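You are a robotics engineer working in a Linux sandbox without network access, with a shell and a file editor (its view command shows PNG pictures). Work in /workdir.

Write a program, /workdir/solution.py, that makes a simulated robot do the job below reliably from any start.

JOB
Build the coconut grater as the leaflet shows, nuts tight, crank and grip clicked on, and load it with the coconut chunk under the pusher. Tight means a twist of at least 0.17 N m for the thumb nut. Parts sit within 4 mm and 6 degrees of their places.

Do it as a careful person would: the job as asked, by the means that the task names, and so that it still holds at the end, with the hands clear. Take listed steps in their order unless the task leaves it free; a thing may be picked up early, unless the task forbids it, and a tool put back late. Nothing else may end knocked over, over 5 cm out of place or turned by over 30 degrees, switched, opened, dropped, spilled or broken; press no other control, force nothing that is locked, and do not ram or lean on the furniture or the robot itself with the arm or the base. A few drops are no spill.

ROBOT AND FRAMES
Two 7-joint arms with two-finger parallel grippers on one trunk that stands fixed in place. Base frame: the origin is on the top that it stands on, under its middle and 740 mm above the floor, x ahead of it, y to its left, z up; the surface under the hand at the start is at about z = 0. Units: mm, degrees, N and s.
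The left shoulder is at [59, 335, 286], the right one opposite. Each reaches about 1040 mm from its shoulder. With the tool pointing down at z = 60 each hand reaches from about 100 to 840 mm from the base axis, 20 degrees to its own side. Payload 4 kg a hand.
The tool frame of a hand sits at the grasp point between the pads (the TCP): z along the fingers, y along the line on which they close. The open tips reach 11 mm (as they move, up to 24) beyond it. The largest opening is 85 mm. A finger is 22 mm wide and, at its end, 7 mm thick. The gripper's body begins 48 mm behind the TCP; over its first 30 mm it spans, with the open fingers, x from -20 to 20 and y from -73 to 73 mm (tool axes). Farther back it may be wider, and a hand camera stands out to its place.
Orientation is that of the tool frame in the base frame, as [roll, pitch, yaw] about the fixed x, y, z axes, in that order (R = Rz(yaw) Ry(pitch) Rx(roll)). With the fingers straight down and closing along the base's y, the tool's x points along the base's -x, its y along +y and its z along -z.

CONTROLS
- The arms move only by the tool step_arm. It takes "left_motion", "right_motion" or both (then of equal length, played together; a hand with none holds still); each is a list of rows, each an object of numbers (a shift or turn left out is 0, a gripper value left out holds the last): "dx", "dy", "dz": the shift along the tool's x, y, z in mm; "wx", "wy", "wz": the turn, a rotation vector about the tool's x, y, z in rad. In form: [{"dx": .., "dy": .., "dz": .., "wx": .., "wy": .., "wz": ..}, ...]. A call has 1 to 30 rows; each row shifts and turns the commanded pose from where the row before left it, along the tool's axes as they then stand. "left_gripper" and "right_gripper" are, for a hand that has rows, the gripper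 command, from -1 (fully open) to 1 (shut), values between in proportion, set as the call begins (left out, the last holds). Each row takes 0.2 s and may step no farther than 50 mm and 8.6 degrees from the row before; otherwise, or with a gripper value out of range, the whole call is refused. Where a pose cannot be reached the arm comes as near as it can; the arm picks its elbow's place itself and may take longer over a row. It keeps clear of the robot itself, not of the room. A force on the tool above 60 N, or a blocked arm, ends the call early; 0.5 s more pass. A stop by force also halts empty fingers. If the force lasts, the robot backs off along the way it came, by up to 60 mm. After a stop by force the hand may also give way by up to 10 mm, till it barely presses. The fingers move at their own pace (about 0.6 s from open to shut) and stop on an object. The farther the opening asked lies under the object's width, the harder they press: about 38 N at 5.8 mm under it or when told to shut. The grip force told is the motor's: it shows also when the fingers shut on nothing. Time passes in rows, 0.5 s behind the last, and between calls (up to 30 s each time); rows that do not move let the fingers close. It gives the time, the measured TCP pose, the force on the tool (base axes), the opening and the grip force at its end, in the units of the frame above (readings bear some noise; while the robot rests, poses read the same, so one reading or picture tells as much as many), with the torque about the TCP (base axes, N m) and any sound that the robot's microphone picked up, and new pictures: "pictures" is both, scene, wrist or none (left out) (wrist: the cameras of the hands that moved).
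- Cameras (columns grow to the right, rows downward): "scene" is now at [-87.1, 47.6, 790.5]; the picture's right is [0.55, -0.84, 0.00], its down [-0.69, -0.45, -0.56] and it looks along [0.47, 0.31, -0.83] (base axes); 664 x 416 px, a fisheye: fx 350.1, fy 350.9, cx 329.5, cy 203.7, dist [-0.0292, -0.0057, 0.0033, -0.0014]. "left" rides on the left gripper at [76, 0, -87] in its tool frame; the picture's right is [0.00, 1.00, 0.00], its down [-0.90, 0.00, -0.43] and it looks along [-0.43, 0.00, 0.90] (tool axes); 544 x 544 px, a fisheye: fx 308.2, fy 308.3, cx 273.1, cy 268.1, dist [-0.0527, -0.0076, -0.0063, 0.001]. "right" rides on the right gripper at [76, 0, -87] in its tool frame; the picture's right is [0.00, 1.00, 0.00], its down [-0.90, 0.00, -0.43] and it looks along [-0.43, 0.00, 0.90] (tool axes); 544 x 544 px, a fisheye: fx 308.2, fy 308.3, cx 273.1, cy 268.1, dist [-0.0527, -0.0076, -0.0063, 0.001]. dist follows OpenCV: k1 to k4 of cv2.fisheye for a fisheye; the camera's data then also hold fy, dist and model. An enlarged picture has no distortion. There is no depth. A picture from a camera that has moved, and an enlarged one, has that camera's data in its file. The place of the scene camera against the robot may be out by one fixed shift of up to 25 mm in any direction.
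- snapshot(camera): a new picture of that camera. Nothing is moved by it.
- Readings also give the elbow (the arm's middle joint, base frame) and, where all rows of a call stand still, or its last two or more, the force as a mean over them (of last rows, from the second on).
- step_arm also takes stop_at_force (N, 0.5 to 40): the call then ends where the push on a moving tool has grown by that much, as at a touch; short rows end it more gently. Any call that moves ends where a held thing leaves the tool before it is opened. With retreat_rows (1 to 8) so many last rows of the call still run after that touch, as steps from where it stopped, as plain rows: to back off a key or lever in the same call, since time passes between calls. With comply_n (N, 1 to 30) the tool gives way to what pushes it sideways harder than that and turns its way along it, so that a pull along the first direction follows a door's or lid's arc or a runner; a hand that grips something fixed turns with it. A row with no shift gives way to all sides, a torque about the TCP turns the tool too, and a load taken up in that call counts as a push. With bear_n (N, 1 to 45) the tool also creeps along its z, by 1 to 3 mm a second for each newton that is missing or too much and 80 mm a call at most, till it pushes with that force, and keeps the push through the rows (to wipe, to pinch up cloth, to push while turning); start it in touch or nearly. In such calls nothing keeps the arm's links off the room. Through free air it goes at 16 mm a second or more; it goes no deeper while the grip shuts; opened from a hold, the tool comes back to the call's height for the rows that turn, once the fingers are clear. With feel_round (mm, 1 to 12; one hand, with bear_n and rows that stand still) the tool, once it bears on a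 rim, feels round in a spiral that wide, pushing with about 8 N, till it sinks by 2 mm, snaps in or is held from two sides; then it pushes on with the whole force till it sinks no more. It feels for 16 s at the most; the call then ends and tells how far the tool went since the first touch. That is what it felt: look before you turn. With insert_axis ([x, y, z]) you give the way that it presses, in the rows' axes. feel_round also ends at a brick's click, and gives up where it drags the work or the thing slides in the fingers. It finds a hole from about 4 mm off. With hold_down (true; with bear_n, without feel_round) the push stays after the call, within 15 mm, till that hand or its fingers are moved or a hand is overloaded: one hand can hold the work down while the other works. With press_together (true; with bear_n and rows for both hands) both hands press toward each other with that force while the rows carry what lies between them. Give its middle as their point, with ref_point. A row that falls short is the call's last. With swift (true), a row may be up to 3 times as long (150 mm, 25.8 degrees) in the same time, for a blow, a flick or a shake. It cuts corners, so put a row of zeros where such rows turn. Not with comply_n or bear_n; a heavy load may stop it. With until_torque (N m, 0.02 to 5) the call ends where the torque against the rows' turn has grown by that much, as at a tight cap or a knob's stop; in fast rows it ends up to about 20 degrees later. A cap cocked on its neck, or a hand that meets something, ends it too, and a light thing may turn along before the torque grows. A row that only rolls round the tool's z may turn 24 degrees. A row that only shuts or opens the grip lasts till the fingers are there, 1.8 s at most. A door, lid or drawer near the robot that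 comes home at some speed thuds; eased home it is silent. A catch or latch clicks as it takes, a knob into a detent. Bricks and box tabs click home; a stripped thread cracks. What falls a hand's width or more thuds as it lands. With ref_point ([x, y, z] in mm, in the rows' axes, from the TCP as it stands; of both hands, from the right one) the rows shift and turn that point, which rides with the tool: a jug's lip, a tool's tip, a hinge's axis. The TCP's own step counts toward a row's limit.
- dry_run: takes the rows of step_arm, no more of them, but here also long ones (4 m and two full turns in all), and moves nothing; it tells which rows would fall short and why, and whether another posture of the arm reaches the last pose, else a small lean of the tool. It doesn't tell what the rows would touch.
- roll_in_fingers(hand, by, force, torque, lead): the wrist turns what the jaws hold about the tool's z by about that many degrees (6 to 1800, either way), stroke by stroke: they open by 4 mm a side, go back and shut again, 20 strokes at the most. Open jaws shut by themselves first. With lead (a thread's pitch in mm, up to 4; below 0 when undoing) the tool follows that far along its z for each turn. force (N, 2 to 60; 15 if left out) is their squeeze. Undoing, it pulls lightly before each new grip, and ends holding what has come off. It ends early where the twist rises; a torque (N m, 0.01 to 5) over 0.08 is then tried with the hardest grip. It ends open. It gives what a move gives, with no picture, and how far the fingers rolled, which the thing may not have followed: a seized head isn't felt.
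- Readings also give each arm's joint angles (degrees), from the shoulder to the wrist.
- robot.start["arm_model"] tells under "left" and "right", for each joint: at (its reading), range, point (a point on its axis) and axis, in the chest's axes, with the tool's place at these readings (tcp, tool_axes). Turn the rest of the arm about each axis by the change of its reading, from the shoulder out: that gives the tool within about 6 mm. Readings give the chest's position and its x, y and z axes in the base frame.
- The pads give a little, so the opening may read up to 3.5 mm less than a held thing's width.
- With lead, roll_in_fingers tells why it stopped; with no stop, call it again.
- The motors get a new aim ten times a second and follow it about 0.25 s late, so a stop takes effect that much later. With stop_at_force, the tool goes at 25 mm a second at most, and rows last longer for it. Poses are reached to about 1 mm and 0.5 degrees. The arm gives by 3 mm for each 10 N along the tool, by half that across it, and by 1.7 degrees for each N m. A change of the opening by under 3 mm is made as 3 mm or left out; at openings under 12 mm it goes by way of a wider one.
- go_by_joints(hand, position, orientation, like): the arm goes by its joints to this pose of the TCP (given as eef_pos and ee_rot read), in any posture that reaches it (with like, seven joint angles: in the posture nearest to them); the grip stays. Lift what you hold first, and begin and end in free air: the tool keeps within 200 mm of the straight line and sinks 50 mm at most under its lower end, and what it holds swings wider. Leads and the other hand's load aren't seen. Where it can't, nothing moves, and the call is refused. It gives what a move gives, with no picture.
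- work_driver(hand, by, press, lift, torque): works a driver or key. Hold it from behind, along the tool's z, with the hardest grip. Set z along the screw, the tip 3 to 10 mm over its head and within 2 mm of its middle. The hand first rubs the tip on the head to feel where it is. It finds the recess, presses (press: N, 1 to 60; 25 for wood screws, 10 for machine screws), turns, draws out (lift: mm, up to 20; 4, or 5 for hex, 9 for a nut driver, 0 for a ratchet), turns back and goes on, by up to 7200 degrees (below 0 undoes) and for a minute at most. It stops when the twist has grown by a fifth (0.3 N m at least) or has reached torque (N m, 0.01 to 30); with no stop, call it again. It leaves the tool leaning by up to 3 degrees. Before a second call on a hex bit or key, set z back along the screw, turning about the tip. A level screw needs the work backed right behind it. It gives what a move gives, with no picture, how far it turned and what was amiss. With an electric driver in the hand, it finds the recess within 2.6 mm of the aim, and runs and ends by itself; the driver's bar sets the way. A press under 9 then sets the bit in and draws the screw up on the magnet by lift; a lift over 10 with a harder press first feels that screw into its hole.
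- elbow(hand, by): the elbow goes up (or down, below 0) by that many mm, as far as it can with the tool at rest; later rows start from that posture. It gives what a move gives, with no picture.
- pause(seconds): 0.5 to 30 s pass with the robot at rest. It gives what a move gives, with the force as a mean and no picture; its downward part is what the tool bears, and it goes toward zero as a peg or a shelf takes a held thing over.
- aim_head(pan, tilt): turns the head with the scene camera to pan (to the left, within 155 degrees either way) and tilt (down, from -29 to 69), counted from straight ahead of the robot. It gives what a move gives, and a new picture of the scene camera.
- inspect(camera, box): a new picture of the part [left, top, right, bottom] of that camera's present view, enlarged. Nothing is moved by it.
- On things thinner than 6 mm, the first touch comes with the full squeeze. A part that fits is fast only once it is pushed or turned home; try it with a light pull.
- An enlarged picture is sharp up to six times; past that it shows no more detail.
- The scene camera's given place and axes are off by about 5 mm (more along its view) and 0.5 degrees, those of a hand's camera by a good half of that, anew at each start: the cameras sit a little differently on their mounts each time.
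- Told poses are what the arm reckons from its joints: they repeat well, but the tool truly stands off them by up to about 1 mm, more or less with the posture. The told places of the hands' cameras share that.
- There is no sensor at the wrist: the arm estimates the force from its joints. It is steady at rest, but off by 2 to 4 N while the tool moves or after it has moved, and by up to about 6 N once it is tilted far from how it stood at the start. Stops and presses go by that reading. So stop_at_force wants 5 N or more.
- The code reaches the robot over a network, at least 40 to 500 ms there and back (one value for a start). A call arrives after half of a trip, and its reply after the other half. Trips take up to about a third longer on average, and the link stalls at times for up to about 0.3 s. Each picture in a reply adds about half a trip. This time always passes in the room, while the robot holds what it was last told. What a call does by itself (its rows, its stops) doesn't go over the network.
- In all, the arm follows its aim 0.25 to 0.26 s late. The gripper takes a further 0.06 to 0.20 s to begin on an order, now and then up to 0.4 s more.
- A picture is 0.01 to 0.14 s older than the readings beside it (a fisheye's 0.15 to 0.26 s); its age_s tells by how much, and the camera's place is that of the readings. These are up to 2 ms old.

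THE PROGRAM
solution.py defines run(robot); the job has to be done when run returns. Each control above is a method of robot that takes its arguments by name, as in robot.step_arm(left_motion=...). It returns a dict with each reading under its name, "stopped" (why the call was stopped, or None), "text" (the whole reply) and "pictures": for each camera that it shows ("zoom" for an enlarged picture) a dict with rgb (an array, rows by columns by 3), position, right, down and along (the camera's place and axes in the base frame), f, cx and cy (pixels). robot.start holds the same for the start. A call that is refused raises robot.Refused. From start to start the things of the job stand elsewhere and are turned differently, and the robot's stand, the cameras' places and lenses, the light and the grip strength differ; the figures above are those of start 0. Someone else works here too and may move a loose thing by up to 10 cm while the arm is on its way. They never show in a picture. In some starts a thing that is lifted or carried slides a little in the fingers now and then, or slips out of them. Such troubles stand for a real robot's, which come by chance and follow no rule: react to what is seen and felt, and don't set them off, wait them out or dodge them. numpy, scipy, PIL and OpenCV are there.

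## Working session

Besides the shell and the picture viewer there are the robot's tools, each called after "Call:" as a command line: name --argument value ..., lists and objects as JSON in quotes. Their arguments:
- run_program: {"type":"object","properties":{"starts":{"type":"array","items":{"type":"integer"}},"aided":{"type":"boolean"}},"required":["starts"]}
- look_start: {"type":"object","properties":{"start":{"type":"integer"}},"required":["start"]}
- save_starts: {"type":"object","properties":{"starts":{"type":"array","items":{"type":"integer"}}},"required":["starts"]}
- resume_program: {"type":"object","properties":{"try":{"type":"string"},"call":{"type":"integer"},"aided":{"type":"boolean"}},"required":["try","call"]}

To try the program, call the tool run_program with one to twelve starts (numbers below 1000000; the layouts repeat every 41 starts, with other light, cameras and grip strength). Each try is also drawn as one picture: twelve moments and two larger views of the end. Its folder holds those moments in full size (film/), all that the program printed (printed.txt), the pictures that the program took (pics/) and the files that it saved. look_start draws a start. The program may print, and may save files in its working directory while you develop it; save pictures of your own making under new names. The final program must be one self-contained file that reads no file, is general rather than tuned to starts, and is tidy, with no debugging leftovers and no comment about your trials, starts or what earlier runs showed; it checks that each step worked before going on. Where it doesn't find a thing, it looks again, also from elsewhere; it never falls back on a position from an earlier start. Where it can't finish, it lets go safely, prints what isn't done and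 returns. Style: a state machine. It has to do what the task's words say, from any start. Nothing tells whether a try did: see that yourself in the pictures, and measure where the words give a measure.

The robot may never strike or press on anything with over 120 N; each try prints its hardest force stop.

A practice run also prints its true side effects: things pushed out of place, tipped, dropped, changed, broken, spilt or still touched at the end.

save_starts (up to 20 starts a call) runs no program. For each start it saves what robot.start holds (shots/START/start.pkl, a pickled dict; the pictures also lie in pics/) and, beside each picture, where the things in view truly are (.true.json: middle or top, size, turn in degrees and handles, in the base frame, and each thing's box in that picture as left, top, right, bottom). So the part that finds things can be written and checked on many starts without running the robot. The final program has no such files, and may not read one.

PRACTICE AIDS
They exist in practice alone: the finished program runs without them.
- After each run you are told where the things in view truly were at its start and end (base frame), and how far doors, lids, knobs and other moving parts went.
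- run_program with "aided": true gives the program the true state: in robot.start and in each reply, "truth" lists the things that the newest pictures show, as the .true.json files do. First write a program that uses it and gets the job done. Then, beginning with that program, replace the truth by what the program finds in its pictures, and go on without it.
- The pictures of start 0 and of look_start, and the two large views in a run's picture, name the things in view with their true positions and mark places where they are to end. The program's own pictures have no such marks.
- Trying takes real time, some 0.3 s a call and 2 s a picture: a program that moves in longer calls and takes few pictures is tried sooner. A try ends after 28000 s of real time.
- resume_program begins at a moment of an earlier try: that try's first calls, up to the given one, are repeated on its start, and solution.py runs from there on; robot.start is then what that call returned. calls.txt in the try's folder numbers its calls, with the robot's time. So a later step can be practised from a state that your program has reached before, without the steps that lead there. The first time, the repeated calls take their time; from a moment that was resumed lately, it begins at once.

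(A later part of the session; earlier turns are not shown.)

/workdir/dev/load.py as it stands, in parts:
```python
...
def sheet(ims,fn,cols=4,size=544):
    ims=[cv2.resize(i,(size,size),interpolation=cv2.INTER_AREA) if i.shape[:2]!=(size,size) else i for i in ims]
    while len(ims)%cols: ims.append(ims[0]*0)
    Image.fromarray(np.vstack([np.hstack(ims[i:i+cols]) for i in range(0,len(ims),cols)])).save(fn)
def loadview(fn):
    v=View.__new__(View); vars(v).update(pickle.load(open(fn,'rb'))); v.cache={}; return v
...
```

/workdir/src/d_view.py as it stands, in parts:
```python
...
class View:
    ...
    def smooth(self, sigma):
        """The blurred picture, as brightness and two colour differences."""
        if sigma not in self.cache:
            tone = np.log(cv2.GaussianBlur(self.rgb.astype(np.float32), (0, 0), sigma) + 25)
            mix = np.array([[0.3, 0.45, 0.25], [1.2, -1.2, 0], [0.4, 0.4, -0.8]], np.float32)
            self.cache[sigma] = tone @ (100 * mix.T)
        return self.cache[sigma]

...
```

Call:
run_program --starts '[0,7,13]' --aided true

```text
start 0: the program ran to its end; ended at 75 s after 36 calls; force stops 0; side effects: none; picture: runs/037_start0/film.png
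truly, at the start (base frame, mm): green grater base middle [435.0, 199.0, 23.0], turned -91.0 degrees; white catch bowl middle [437.0, 444.0, 21.0], turned -155.0 degrees; square post middle [529.0, 353.0, 51.0], turned 112.0 degrees; lock pin middle [160.0, 156.0, 9.0], turned 180.0 degrees; drum cradle middle [295.0, 297.0, 35.0], turned 20.0 degrees; grater drum middle [388.0, -48.0, 46.0], turned 17.0 degrees; feed hood middle [261.0, 448.0, 39.0], turned 123.0 degrees; coconut chunk middle [531.0, 202.0, 12.0], turned -72.0 degrees; wooden pusher middle [465.0, 2.0, 35.0], turned 171.0 degrees; thumb nut middle [304.0, -87.0, 12.0], turned -47.0 degrees; thumb nut middle [367.0, 57.0, 12.0], turned -145.0 degrees; grater crank middle [289.0, 26.0, 11.0], turned 54.0 degrees; crank grip middle [188.0, -9.0, 11.0], turned 24.0 degrees; brass top nut middle [380.0, -170.0, 11.0], turned -90.0 degrees; rusty cone middle [450.0, -170.0, 26.0], turned -90.0 degrees; scrap tin middle [260.0, -205.0, 11.0], turned -90.0 degrees
truly, at the end (base frame, mm): green grater base middle [435.0, 199.0, 23.0], turned -91.0 degrees; white catch bowl middle [437.0, 444.0, 21.0], turned -155.0 degrees; square post middle [529.0, 353.0, 51.0], turned 112.0 degrees; lock pin middle [160.0, 156.0, 9.0], turned 180.0 degrees; drum cradle middle [295.0, 297.0, 35.0], turned 20.0 degrees; grater drum middle [388.0, -48.0, 46.0], turned 17.0 degrees; feed hood middle [261.0, 448.0, 39.0], turned 123.0 degrees; coconut chunk middle [531.0, 202.0, 12.0], turned -72.0 degrees; wooden pusher middle [465.0, 2.0, 35.0], turned 171.0 degrees; thumb nut middle [304.0, -87.0, 12.0], turned -47.0 degrees; thumb nut middle [367.0, 57.0, 12.0], turned -145.0 degrees; grater crank middle [289.0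, 26.0, 11.0], turned 54.0 degrees; crank grip middle [188.0, -9.0, 11.0], turned 24.0 degrees; new cone middle [270.0, -350.0, 26.0], turned -90.0 degrees; pimento mill middle [400.0, -280.0, 81.0], turned -90.0 degrees; scrap tin middle [260.0, -205.0, 11.0], turned -90.0 degrees
[0 0s] SURVEY 
[1 5s]   go left dq 77 t 4.8 off 4.1 [  1.  -6.  12.  82.   0.  87. -79.] 
[5 18s] True [1.4 1.3 2.4]
[7 18s] True [-1.1 -2.   0.4]
[12 28s] 0 0.4 [174. 417. 488.] [171.2 417.   20. ] [  -6.  -18.   -1.  105.    5.   97. -129.] 0.66
[16 35s] 1 0.3 [454. 416. 488.] [453.8 417.   20. ] [ -2.   1.   2.  89.   4.  85. -42.] 0.66
[18 39s] 2 0.3 [452. 158. 488.] [453.8 158.   20. ] [18.  3.  1. 87. -3. 84. 28.] 0.66
[21 44s] 3 0.4 [172. 160. 488.] [171.2 158.   20. ] [ 32. -15.   2. 103.  -6.  93. 105.] 0.66
[26 58s] 4 0.6 [ 170. -101.  489.] [ 171.2 -101.    20. ] [ 17. -10. -18.  99. -10.  92. 100.] 0.67
[29 60s] 5 0.4 [ 454. -100.  489.] [ 453.8 -101.    20. ] [15. 14. -3. 74. -6. 90. 72.] 1.18
[33 72s] 6 0.3 [ 455. -363.  489.] [ 453.8 -360.    20. ] [ 12.  12.   3.  77.   6.  92. -99.] 1.18
[36 75s] 7 0.5 [ 170. -363.  488.] [ 171.2 -360.    20. ] [  10.  -18.   -1.  105.    3.   98. -146.] 0.67
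[36 75s] end; cpu 1 s

start 7: the program ran to its end; ended at 89 s after 43 calls; force stops 0; side effects: none; picture: runs/037_start7/film.png
truly, at the start (base frame, mm): green grater base middle [424.0, 295.0, 23.0], turned -92.0 degrees; white catch bowl middle [347.0, 577.0, 21.0], turned -54.0 degrees; square post middle [263.0, 319.0, 51.0], turned -142.0 degrees; lock pin middle [363.0, 163.0, 9.0], turned 108.0 degrees; drum cradle middle [510.0, 527.0, 35.0], turned -155.0 degrees; grater drum middle [544.0, 338.0, 46.0], turned 84.0 degrees; feed hood middle [214.0, 467.0, 39.0], turned 153.0 degrees; coconut chunk middle [356.0, 463.0, 12.0], turned -132.0 degrees; wooden pusher middle [493.0, 125.0, 35.0], turned 88.0 degrees; thumb nut middle [385.0, -19.0, 12.0], turned 71.0 degrees; thumb nut middle [267.0, 185.0, 12.0], turned 80.0 degrees; grater crank middle [396.0, 81.0, 11.0], turned 9.0 degrees; crank grip middle [96.0, 115.0, 11.0], turned -63.0 degrees; rusty cone middle [450.0, -70.0, 26.0], turned -90.0 degrees; brass top nut middle [380.0, -70.0, 11.0], turned -90.0 degrees; pimento mill middle [400.0, -180.0, 81.0], turned -90.0 degrees
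truly, at the end (base frame, mm): green grater base middle [424.0, 295.0, 23.0], turned -92.0 degrees; white catch bowl middle [347.0, 577.0, 21.0], turned -54.0 degrees; square post middle [263.0, 319.0, 51.0], turned -142.0 degrees; lock pin middle [363.0, 163.0, 9.0], turned 108.0 degrees; drum cradle middle [510.0, 527.0, 35.0], turned -155.0 degrees; grater drum middle [544.0, 338.0, 46.0], turned 84.0 degrees; feed hood middle [214.0, 467.0, 39.0], turned 153.0 degrees; coconut chunk middle [356.0, 463.0, 12.0], turned -132.0 degrees; wooden pusher middle [493.0, 125.0, 35.0], turned 88.0 degrees; thumb nut middle [385.0, -19.0, 12.0], turned 71.0 degrees; thumb nut middle [267.0, 185.0, 12.0], turned 80.0 degrees; grater crank middle [396.0, 81.0, 11.0], turned 9.0 degrees; crank grip middle [96.0, 115.0, 11.0], turned -63.0 degrees; new cone middle [270.0, -250.0, 26.0], turned -90.0 degrees; pimento mill middle [400.0, -180.0, 81.0], turned -90.0 degrees; scrap tin middle [260.0, -105.0, 11.0], turned -90.0 degrees
[0 0s] SURVEY 
[1 5s]   go left dq 75 t 4.6 off 4.0 [  4.  -2.  19.  83.  -3.  82. -75.] 
[6 18s] True [-0.7  0.5  5. ]
[8 18s] True [-0.8  1.8  0.4]
[13 27s] 0 0.5 [172. 515. 486.] [171.2 517.   20. ] [  -6.  -15.   18.  103.   11.   94. -111.] 0.66
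[16 30s] 1 0.4 [453. 515. 486.] [453.8 517.   20. ] [-10.  12.   3.  77.   6.  90. -77.] 1.17
[20 41s] 2 0.3 [455. 260. 486.] [453.8 258.   20. ] [-6. 11. -2. 78. -6. 91. 94.] 1.17
[23 44s] 3 0.4 [173. 259. 485.] [171.2 258.   20. ] [  4. -18.   2. 105.  -4.  98. 133.] 0.66
[29 63s] 4 1.5 [172.   0. 490.] [171.2  -1.   20. ] [ 38.  23. -45.  68.  12. 100. 145.] 0.66
[33 66s] 5 0.8 [455.  -4. 490.] [453.8  -1.   20. ] [ 27.  32.  -3.  46.  -5. 103. 104.] 0.66
[38 82s] 6 1.2 [ 456. -259.  490.] [ 453.8 -260.    20. ] [  28.   25.   20.   60.   -5.  102. -145.] 0.66
[41 86s]   go right dq 29 t 2.4 off 8.9 [  -4.    1.  -28.   78.   -4.  102. -160.] 
[43 88s] 7 2.3 [ 173. -260.  490.] [ 171.2 -260.    20. ] [ -31.  -18.  -45.  100.  -10.   99. -147.] 0.66
[43 88s] end; cpu 1 s

start 13: the program ran to its end; ended at 87 s after 41 calls; force stops 0; side effects: none; picture: runs/037_start13/film.png
truly, at the start (base frame, mm): green grater base middle [446.0, 331.0, 23.0], turned -91.0 degrees; white catch bowl middle [415.0, 515.0, 21.0], turned -169.0 degrees; square post middle [526.0, 466.0, 51.0], turned 96.0 degrees; lock pin middle [361.0, 27.0, 9.0], turned -163.0 degrees; drum cradle middle [125.0, 470.0, 35.0], turned 28.0 degrees; grater drum middle [502.0, 116.0, 46.0], turned -81.0 degrees; feed hood middle [188.0, 277.0, 39.0], turned 137.0 degrees; coconut chunk middle [420.0, 177.0, 12.0], turned 54.0 degrees; wooden pusher middle [219.0, 93.0, 35.0], turned 175.0 degrees; thumb nut middle [145.0, 104.0, 12.0], turned -134.0 degrees; thumb nut middle [477.0, 195.0, 12.0], turned -132.0 degrees; grater crank middle [467.0, 10.0, 11.0], turned 69.0 degrees; crank grip middle [546.0, 232.0, 11.0], turned -78.0 degrees; coconut grater leaflet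 middle [684.0, 330.0, 133.0], turned -90.0 degrees; rusty cone middle [450.0, -70.0, 26.0], turned -90.0 degrees; brass top nut middle [380.0, -70.0, 11.0], turned -90.0 degrees
truly, at the end (base frame, mm): green grater base middle [446.0, 331.0, 23.0], turned -91.0 degrees; white catch bowl middle [415.0, 515.0, 21.0], turned -169.0 degrees; square post middle [526.0, 466.0, 51.0], turned 96.0 degrees; lock pin middle [361.0, 27.0, 9.0], turned -163.0 degrees; drum cradle middle [125.0, 470.0, 35.0], turned 28.0 degrees; grater drum middle [502.0, 116.0, 46.0], turned -81.0 degrees; feed hood middle [188.0, 277.0, 39.0], turned 137.0 degrees; coconut chunk middle [420.0, 177.0, 12.0], turned 54.0 degrees; wooden pusher middle [219.0, 93.0, 35.0], turned 175.0 degrees; thumb nut middle [145.0, 104.0, 12.0], turned -134.0 degrees; thumb nut middle [477.0, 195.0, 12.0], turned -132.0 degrees; grater crank middle [467.0, 10.0, 11.0], turned 69.0 degrees; crank grip middle [546.0, 232.0, 11.0], turned -78.0 degrees; new cone middle [270.0, -250.0, 26.0], turned -90.0 degrees; pimento mill middle [400.0, -180.0, 81.0], turned -90.0 degrees; scrap tin middle [260.0, -105.0, 11.0], turned -90.0 degrees
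[0 0s] SURVEY 
[6 19s] True [-0.4  0.3  4.5]
[8 19s] True [2.1 3.2 1.2]
[13 30s] 0 0.5 [173. 515. 486.] [171.2 517.   20. ] [  -5.  -15.   19.  103.   11.   94. -111.] 0.66
[17 38s] 1 0.4 [452. 516. 485.] [453.8 517.   20. ] [  1.   4.  22.  87.   1.  84. -23.] 0.66
[18 43s]   go left dq 69 t 5.0 off 8.6 [ 9.  1.  9. 90. -5. 85. 45.] 
[19 43s] 2 0.2 [452. 260. 486.] [453.8 258.   20. ] [ 9.  1.  9. 90. -5. 85. 45.] 0.66
[23 50s] 3 0.4 [172. 259. 486.] [171.2 258.   20. ] [  4. -18.   2. 105.  -4.  98. 133.] 0.66
[29 68s] 4 1.5 [282.   1. 477.] [171.2  -1.   20. ] [  50.   20.  -19.   68.   -1.  101. -112.] 0.41
[32 71s] 5 0.4 [451.   1. 490.] [453.8  -1.   20. ] [ 51.  29.   0.  52.   6. 100. -95.] 0.66
[35 76s] 6 1.0 [ 453. -256.  490.] [ 453.8 -260.    20. ] [  52.   18.   43.   73.   -6.   95. -101.] 1.18
[39 83s]   go right dq 16 t 2.0 off 9.1 [   2.    0.  -22.   79.   -5.  102. -148.] 
[41 86s] 7 2.5 [ 173. -256.  490.] [ 171.2 -260.    20. ] [ -32.  -19.  -45.  100.   -9.   99. -147.] 0.66
[41 86s] end; cpu 1 s
```

```bash
cd /workdir && cat > dev/t15.py <<'EOF'
exec(open('/workdir/dev/load.py').read())
d=sys.argv[1]; ims=[]
for f in sorted(glob.glob(d+'/Z*.pkl'))+sorted(glob.glob(d+'/W*.pkl'))[:4]:
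    v=loadview(f); print(f,v.size,v.focal,v.centre); ims.append(v.rgb)
sheet(ims,'pics/a.jpg',4,480)
EOF
python3 dev/t15.py runs/037_start0; grep inspect runs/037_start0/calls.txt | head -3
```

```text
runs/037_start0/Z0.pkl [544 544] [293.2 293.2] [272.1 459.9]
runs/037_start0/Z1.pkl [544 544] [291.4 291.4] [274.8 462.2]
runs/037_start0/Z2.pkl [544 544] [289.7 289.7] [274.8 463.9]
runs/037_start0/Z3.pkl [544 544] [291.4 291.4] [274.8 462.2]
runs/037_start0/Z4.pkl [544 544] [299.9 299.9] [270.7 456.3]
runs/037_start0/Z5.pkl [544 544] [525.5 525.5] [270.7 494.5]
runs/037_start0/Z6.pkl [544 544] [525.3 525.3] [273.4 494.5]
runs/037_start0/Z7.pkl [544 544] [298.1 298.1] [270.7 457.9]
runs/037_start0/W0.pkl [544 544] [308.2 308.3] [273.1 268.1]
runs/037_start0/W2.pkl [544 544] [308.2 308.3] [273.1 268.1]
runs/037_start0/W4.pkl [544 544] [308.2 308.3] [273.1 268.1]
runs/037_start0/W6.pkl [544 544] [308.2 308.3] [273.1 268.1]
5 18.0 s inspect
7 18.4 s inspect
12 28.4 s inspect
```

View /workdir/pics/a.jpg

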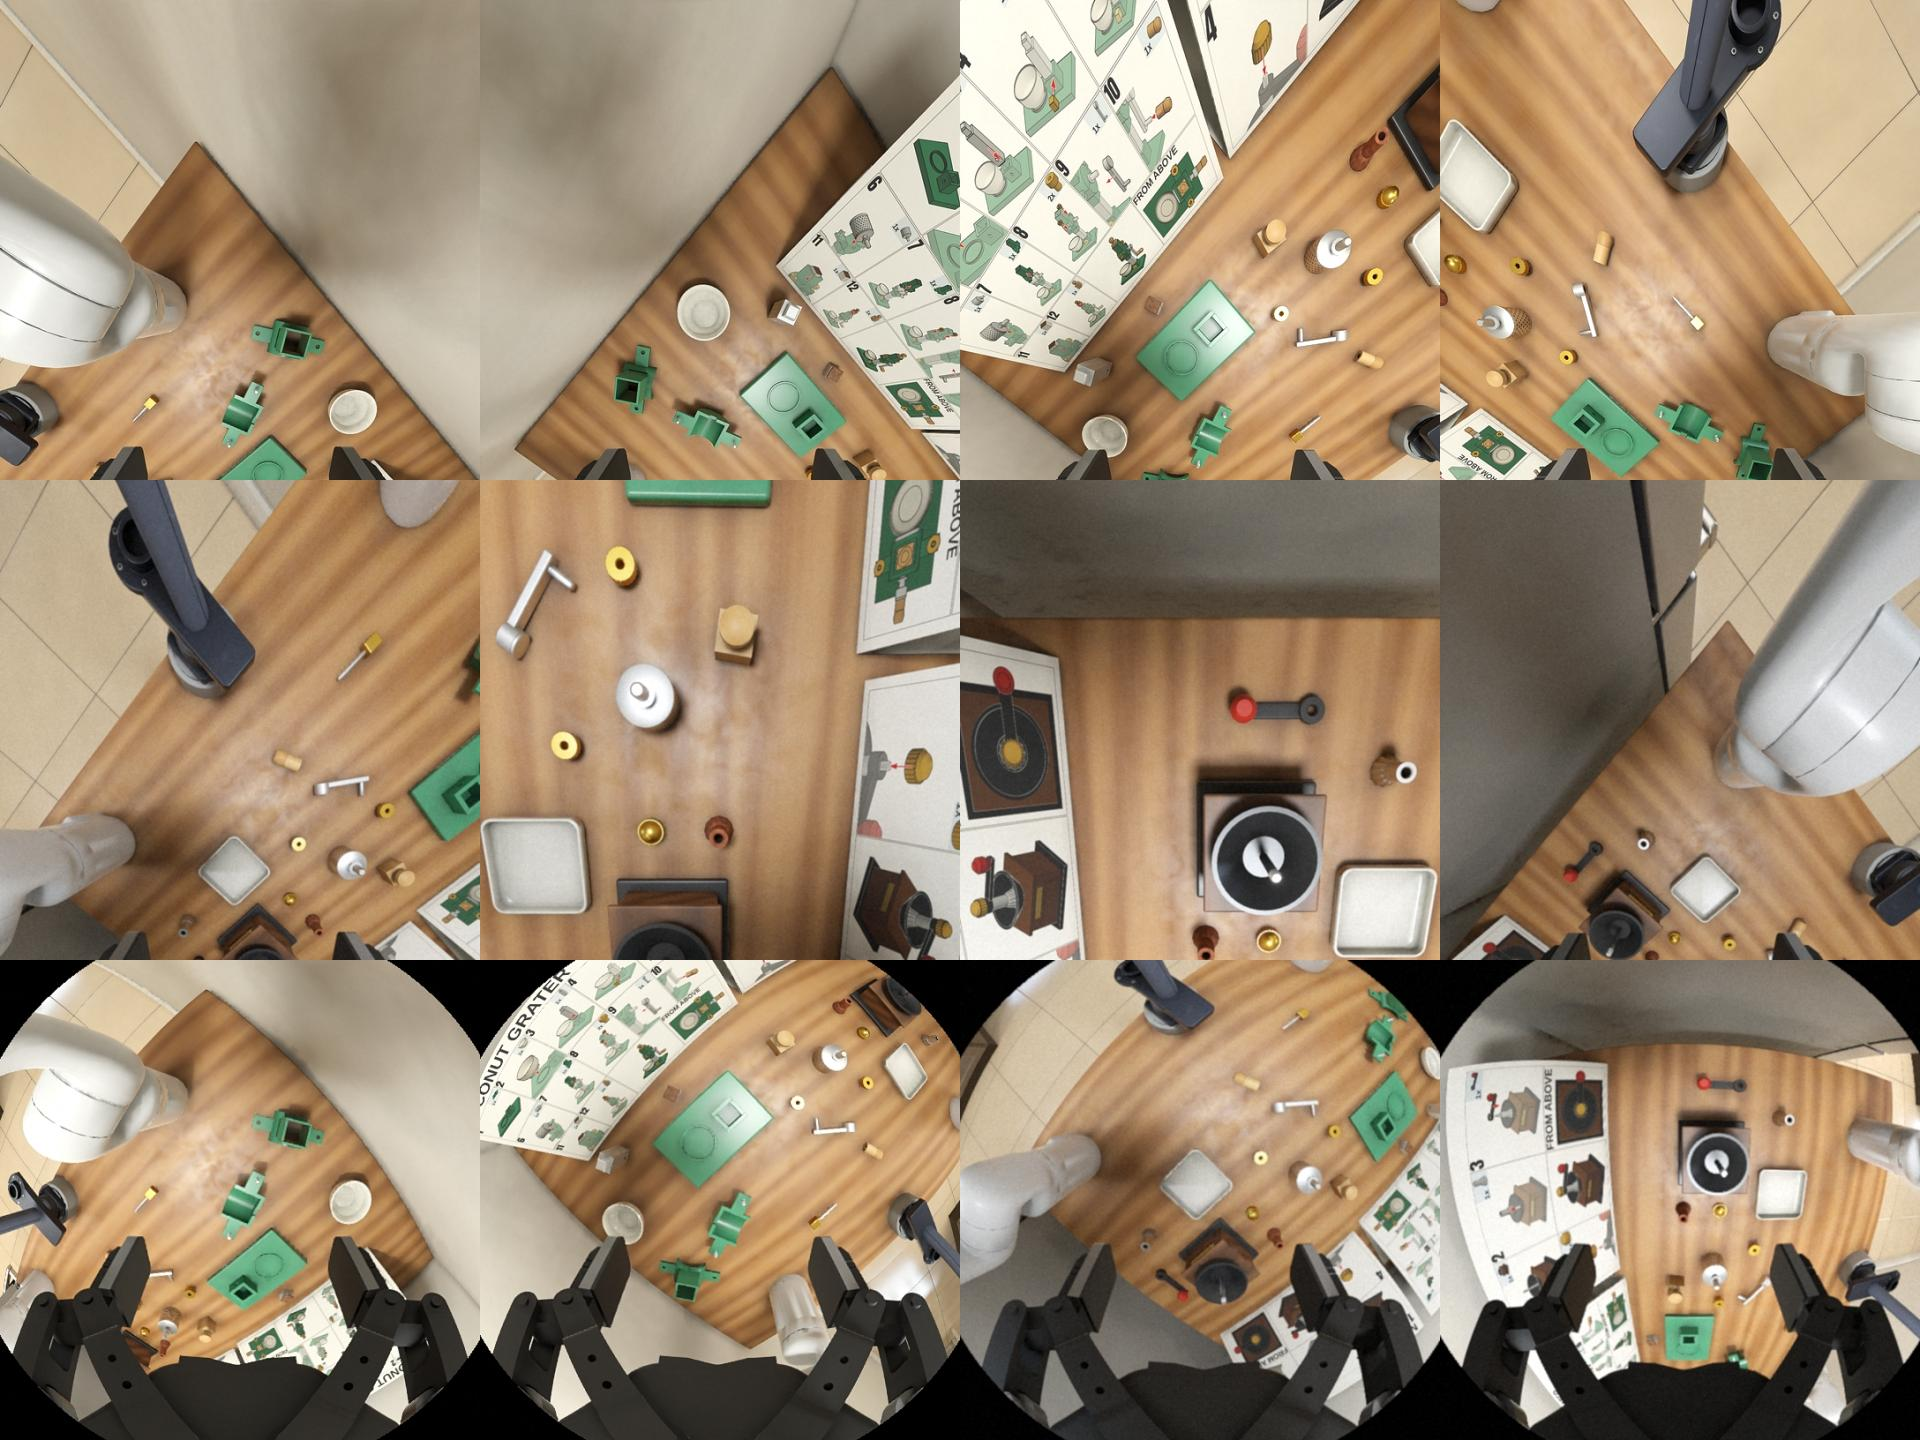

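```bash
cd /workdir
cat > dev/t16.py <<'EOF'
exec(open('/workdir/dev/load.py').read())
ims=[]
for d in ('037_start0','037_start7','037_start13'):
  for f in ('W_rest_left','W2','W4'):
    v=loadview(f'runs/{d}/{f}.pkl')
    tone=v.smooth(0.9)
    gx,gy=(cv2.Sobel(tone,cv2.CV_32F,*o,scale=0.25) for o in((1,0),(0,1)))
    s=np.sqrt((gx**2+gy**2).sum(2))*0.9
    im=v.rgb.copy(); im[s>6]=(0,255,255); im[s>9]=(0,0,255); im[s>14]=(255,0,255)
    ims+= [v.rgb[:400],im[:400]] if f!='W4' else [im[:400]]
ims=[np.hstack(ims[i:i+5]) for i in range(0,15,5)]
Image.fromarray(np.vstack(ims)).resize((2176,960)).save('pics/a.jpg',quality=90)
EOF
python3 dev/t16.py
```

```text
(no output)
```

View /workdir/pics/a.jpg

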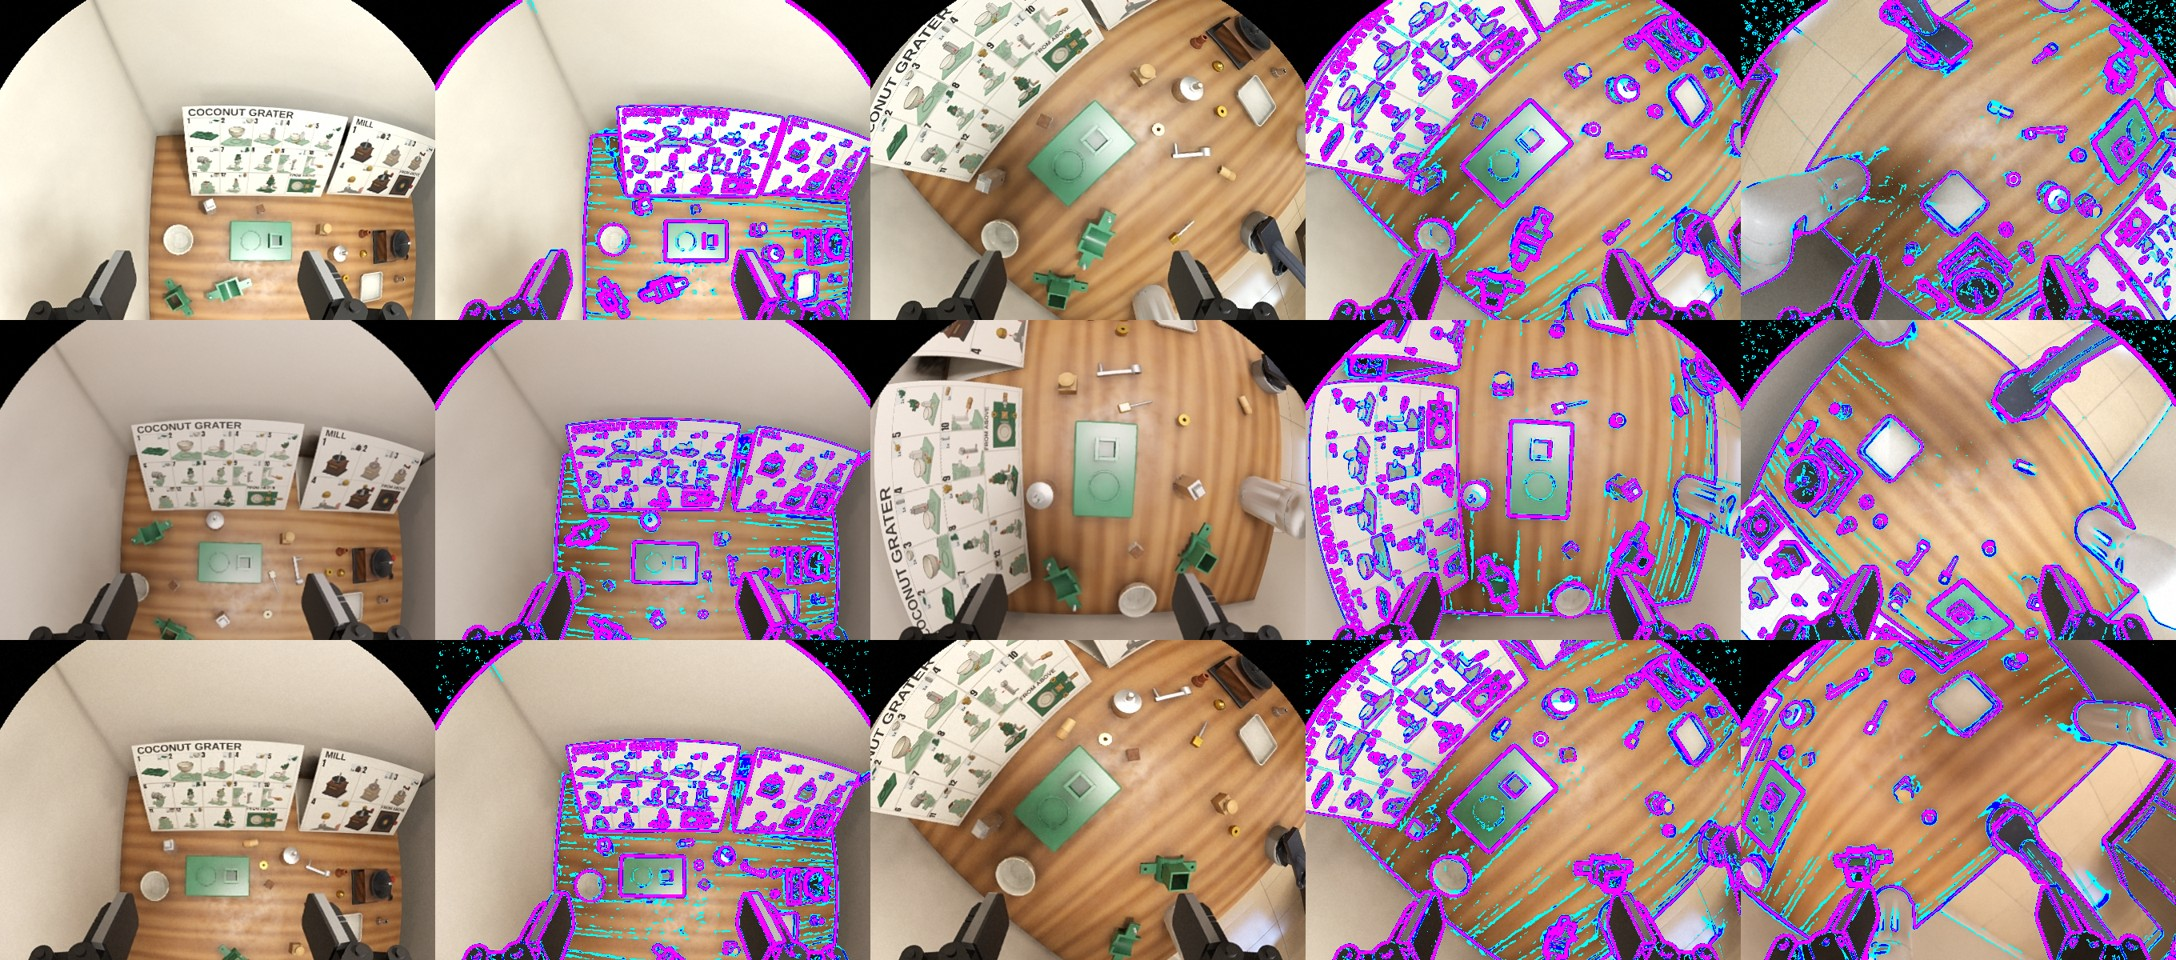

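```bash
cd /workdir; wc -l src/*.py dev/*.py
```

```text
    93 src/a_geom.py
   135 src/b_shapes.py
   217 src/c_parts.py
   212 src/d_view.py
   143 src/e_room.py
   149 src/f_arm.py
   123 src/g_plan.py
    94 src/h_scene.py
    98 src/i_choice.py
   141 src/k_job.py
    67 dev/base.py
    15 dev/build.py
     7 dev/common.py
    69 dev/dims.py
     7 dev/e1.py
    19 dev/e10.py
    17 dev/e11.py
    22 dev/e12.py
    17 dev/e13.py
    36 dev/e14.py
    18 dev/e15.py
    53 dev/e16.py
    16 dev/e17.py
    26 dev/e2.py
    35 dev/e20.py
    14 dev/e3.py
    25 dev/e4.py
    24 dev/e5.py
    19 dev/e6.py
    18 dev/e7.py
    34 dev/e8.py
    11 dev/e9.py
    13 dev/fake.py
    32 dev/fit2.py
    56 dev/fitdims.py
    31 dev/fitfinger.py
    98 dev/hook.py
    44 dev/kin.py
    20 dev/load.py
    16 dev/ortho.py
     9 dev/sheet.py
    12 dev/t1.py
    24 dev/t10.py
    13 dev/t11.py
    14 dev/t12.py
    12 dev/t13.py
     6 dev/t14.py
     5 dev/t15.py
    12 dev/t16.py
    41 dev/t2.py
    32 dev/t3.py
    16 dev/t4.py
    17 dev/t5.py
    14 dev/t6.py
    22 dev/t7.py
    27 dev/t8.py
    11 dev/t9.py
     7 dev/truth.py
    11 dev/util.py
  2589 total
```

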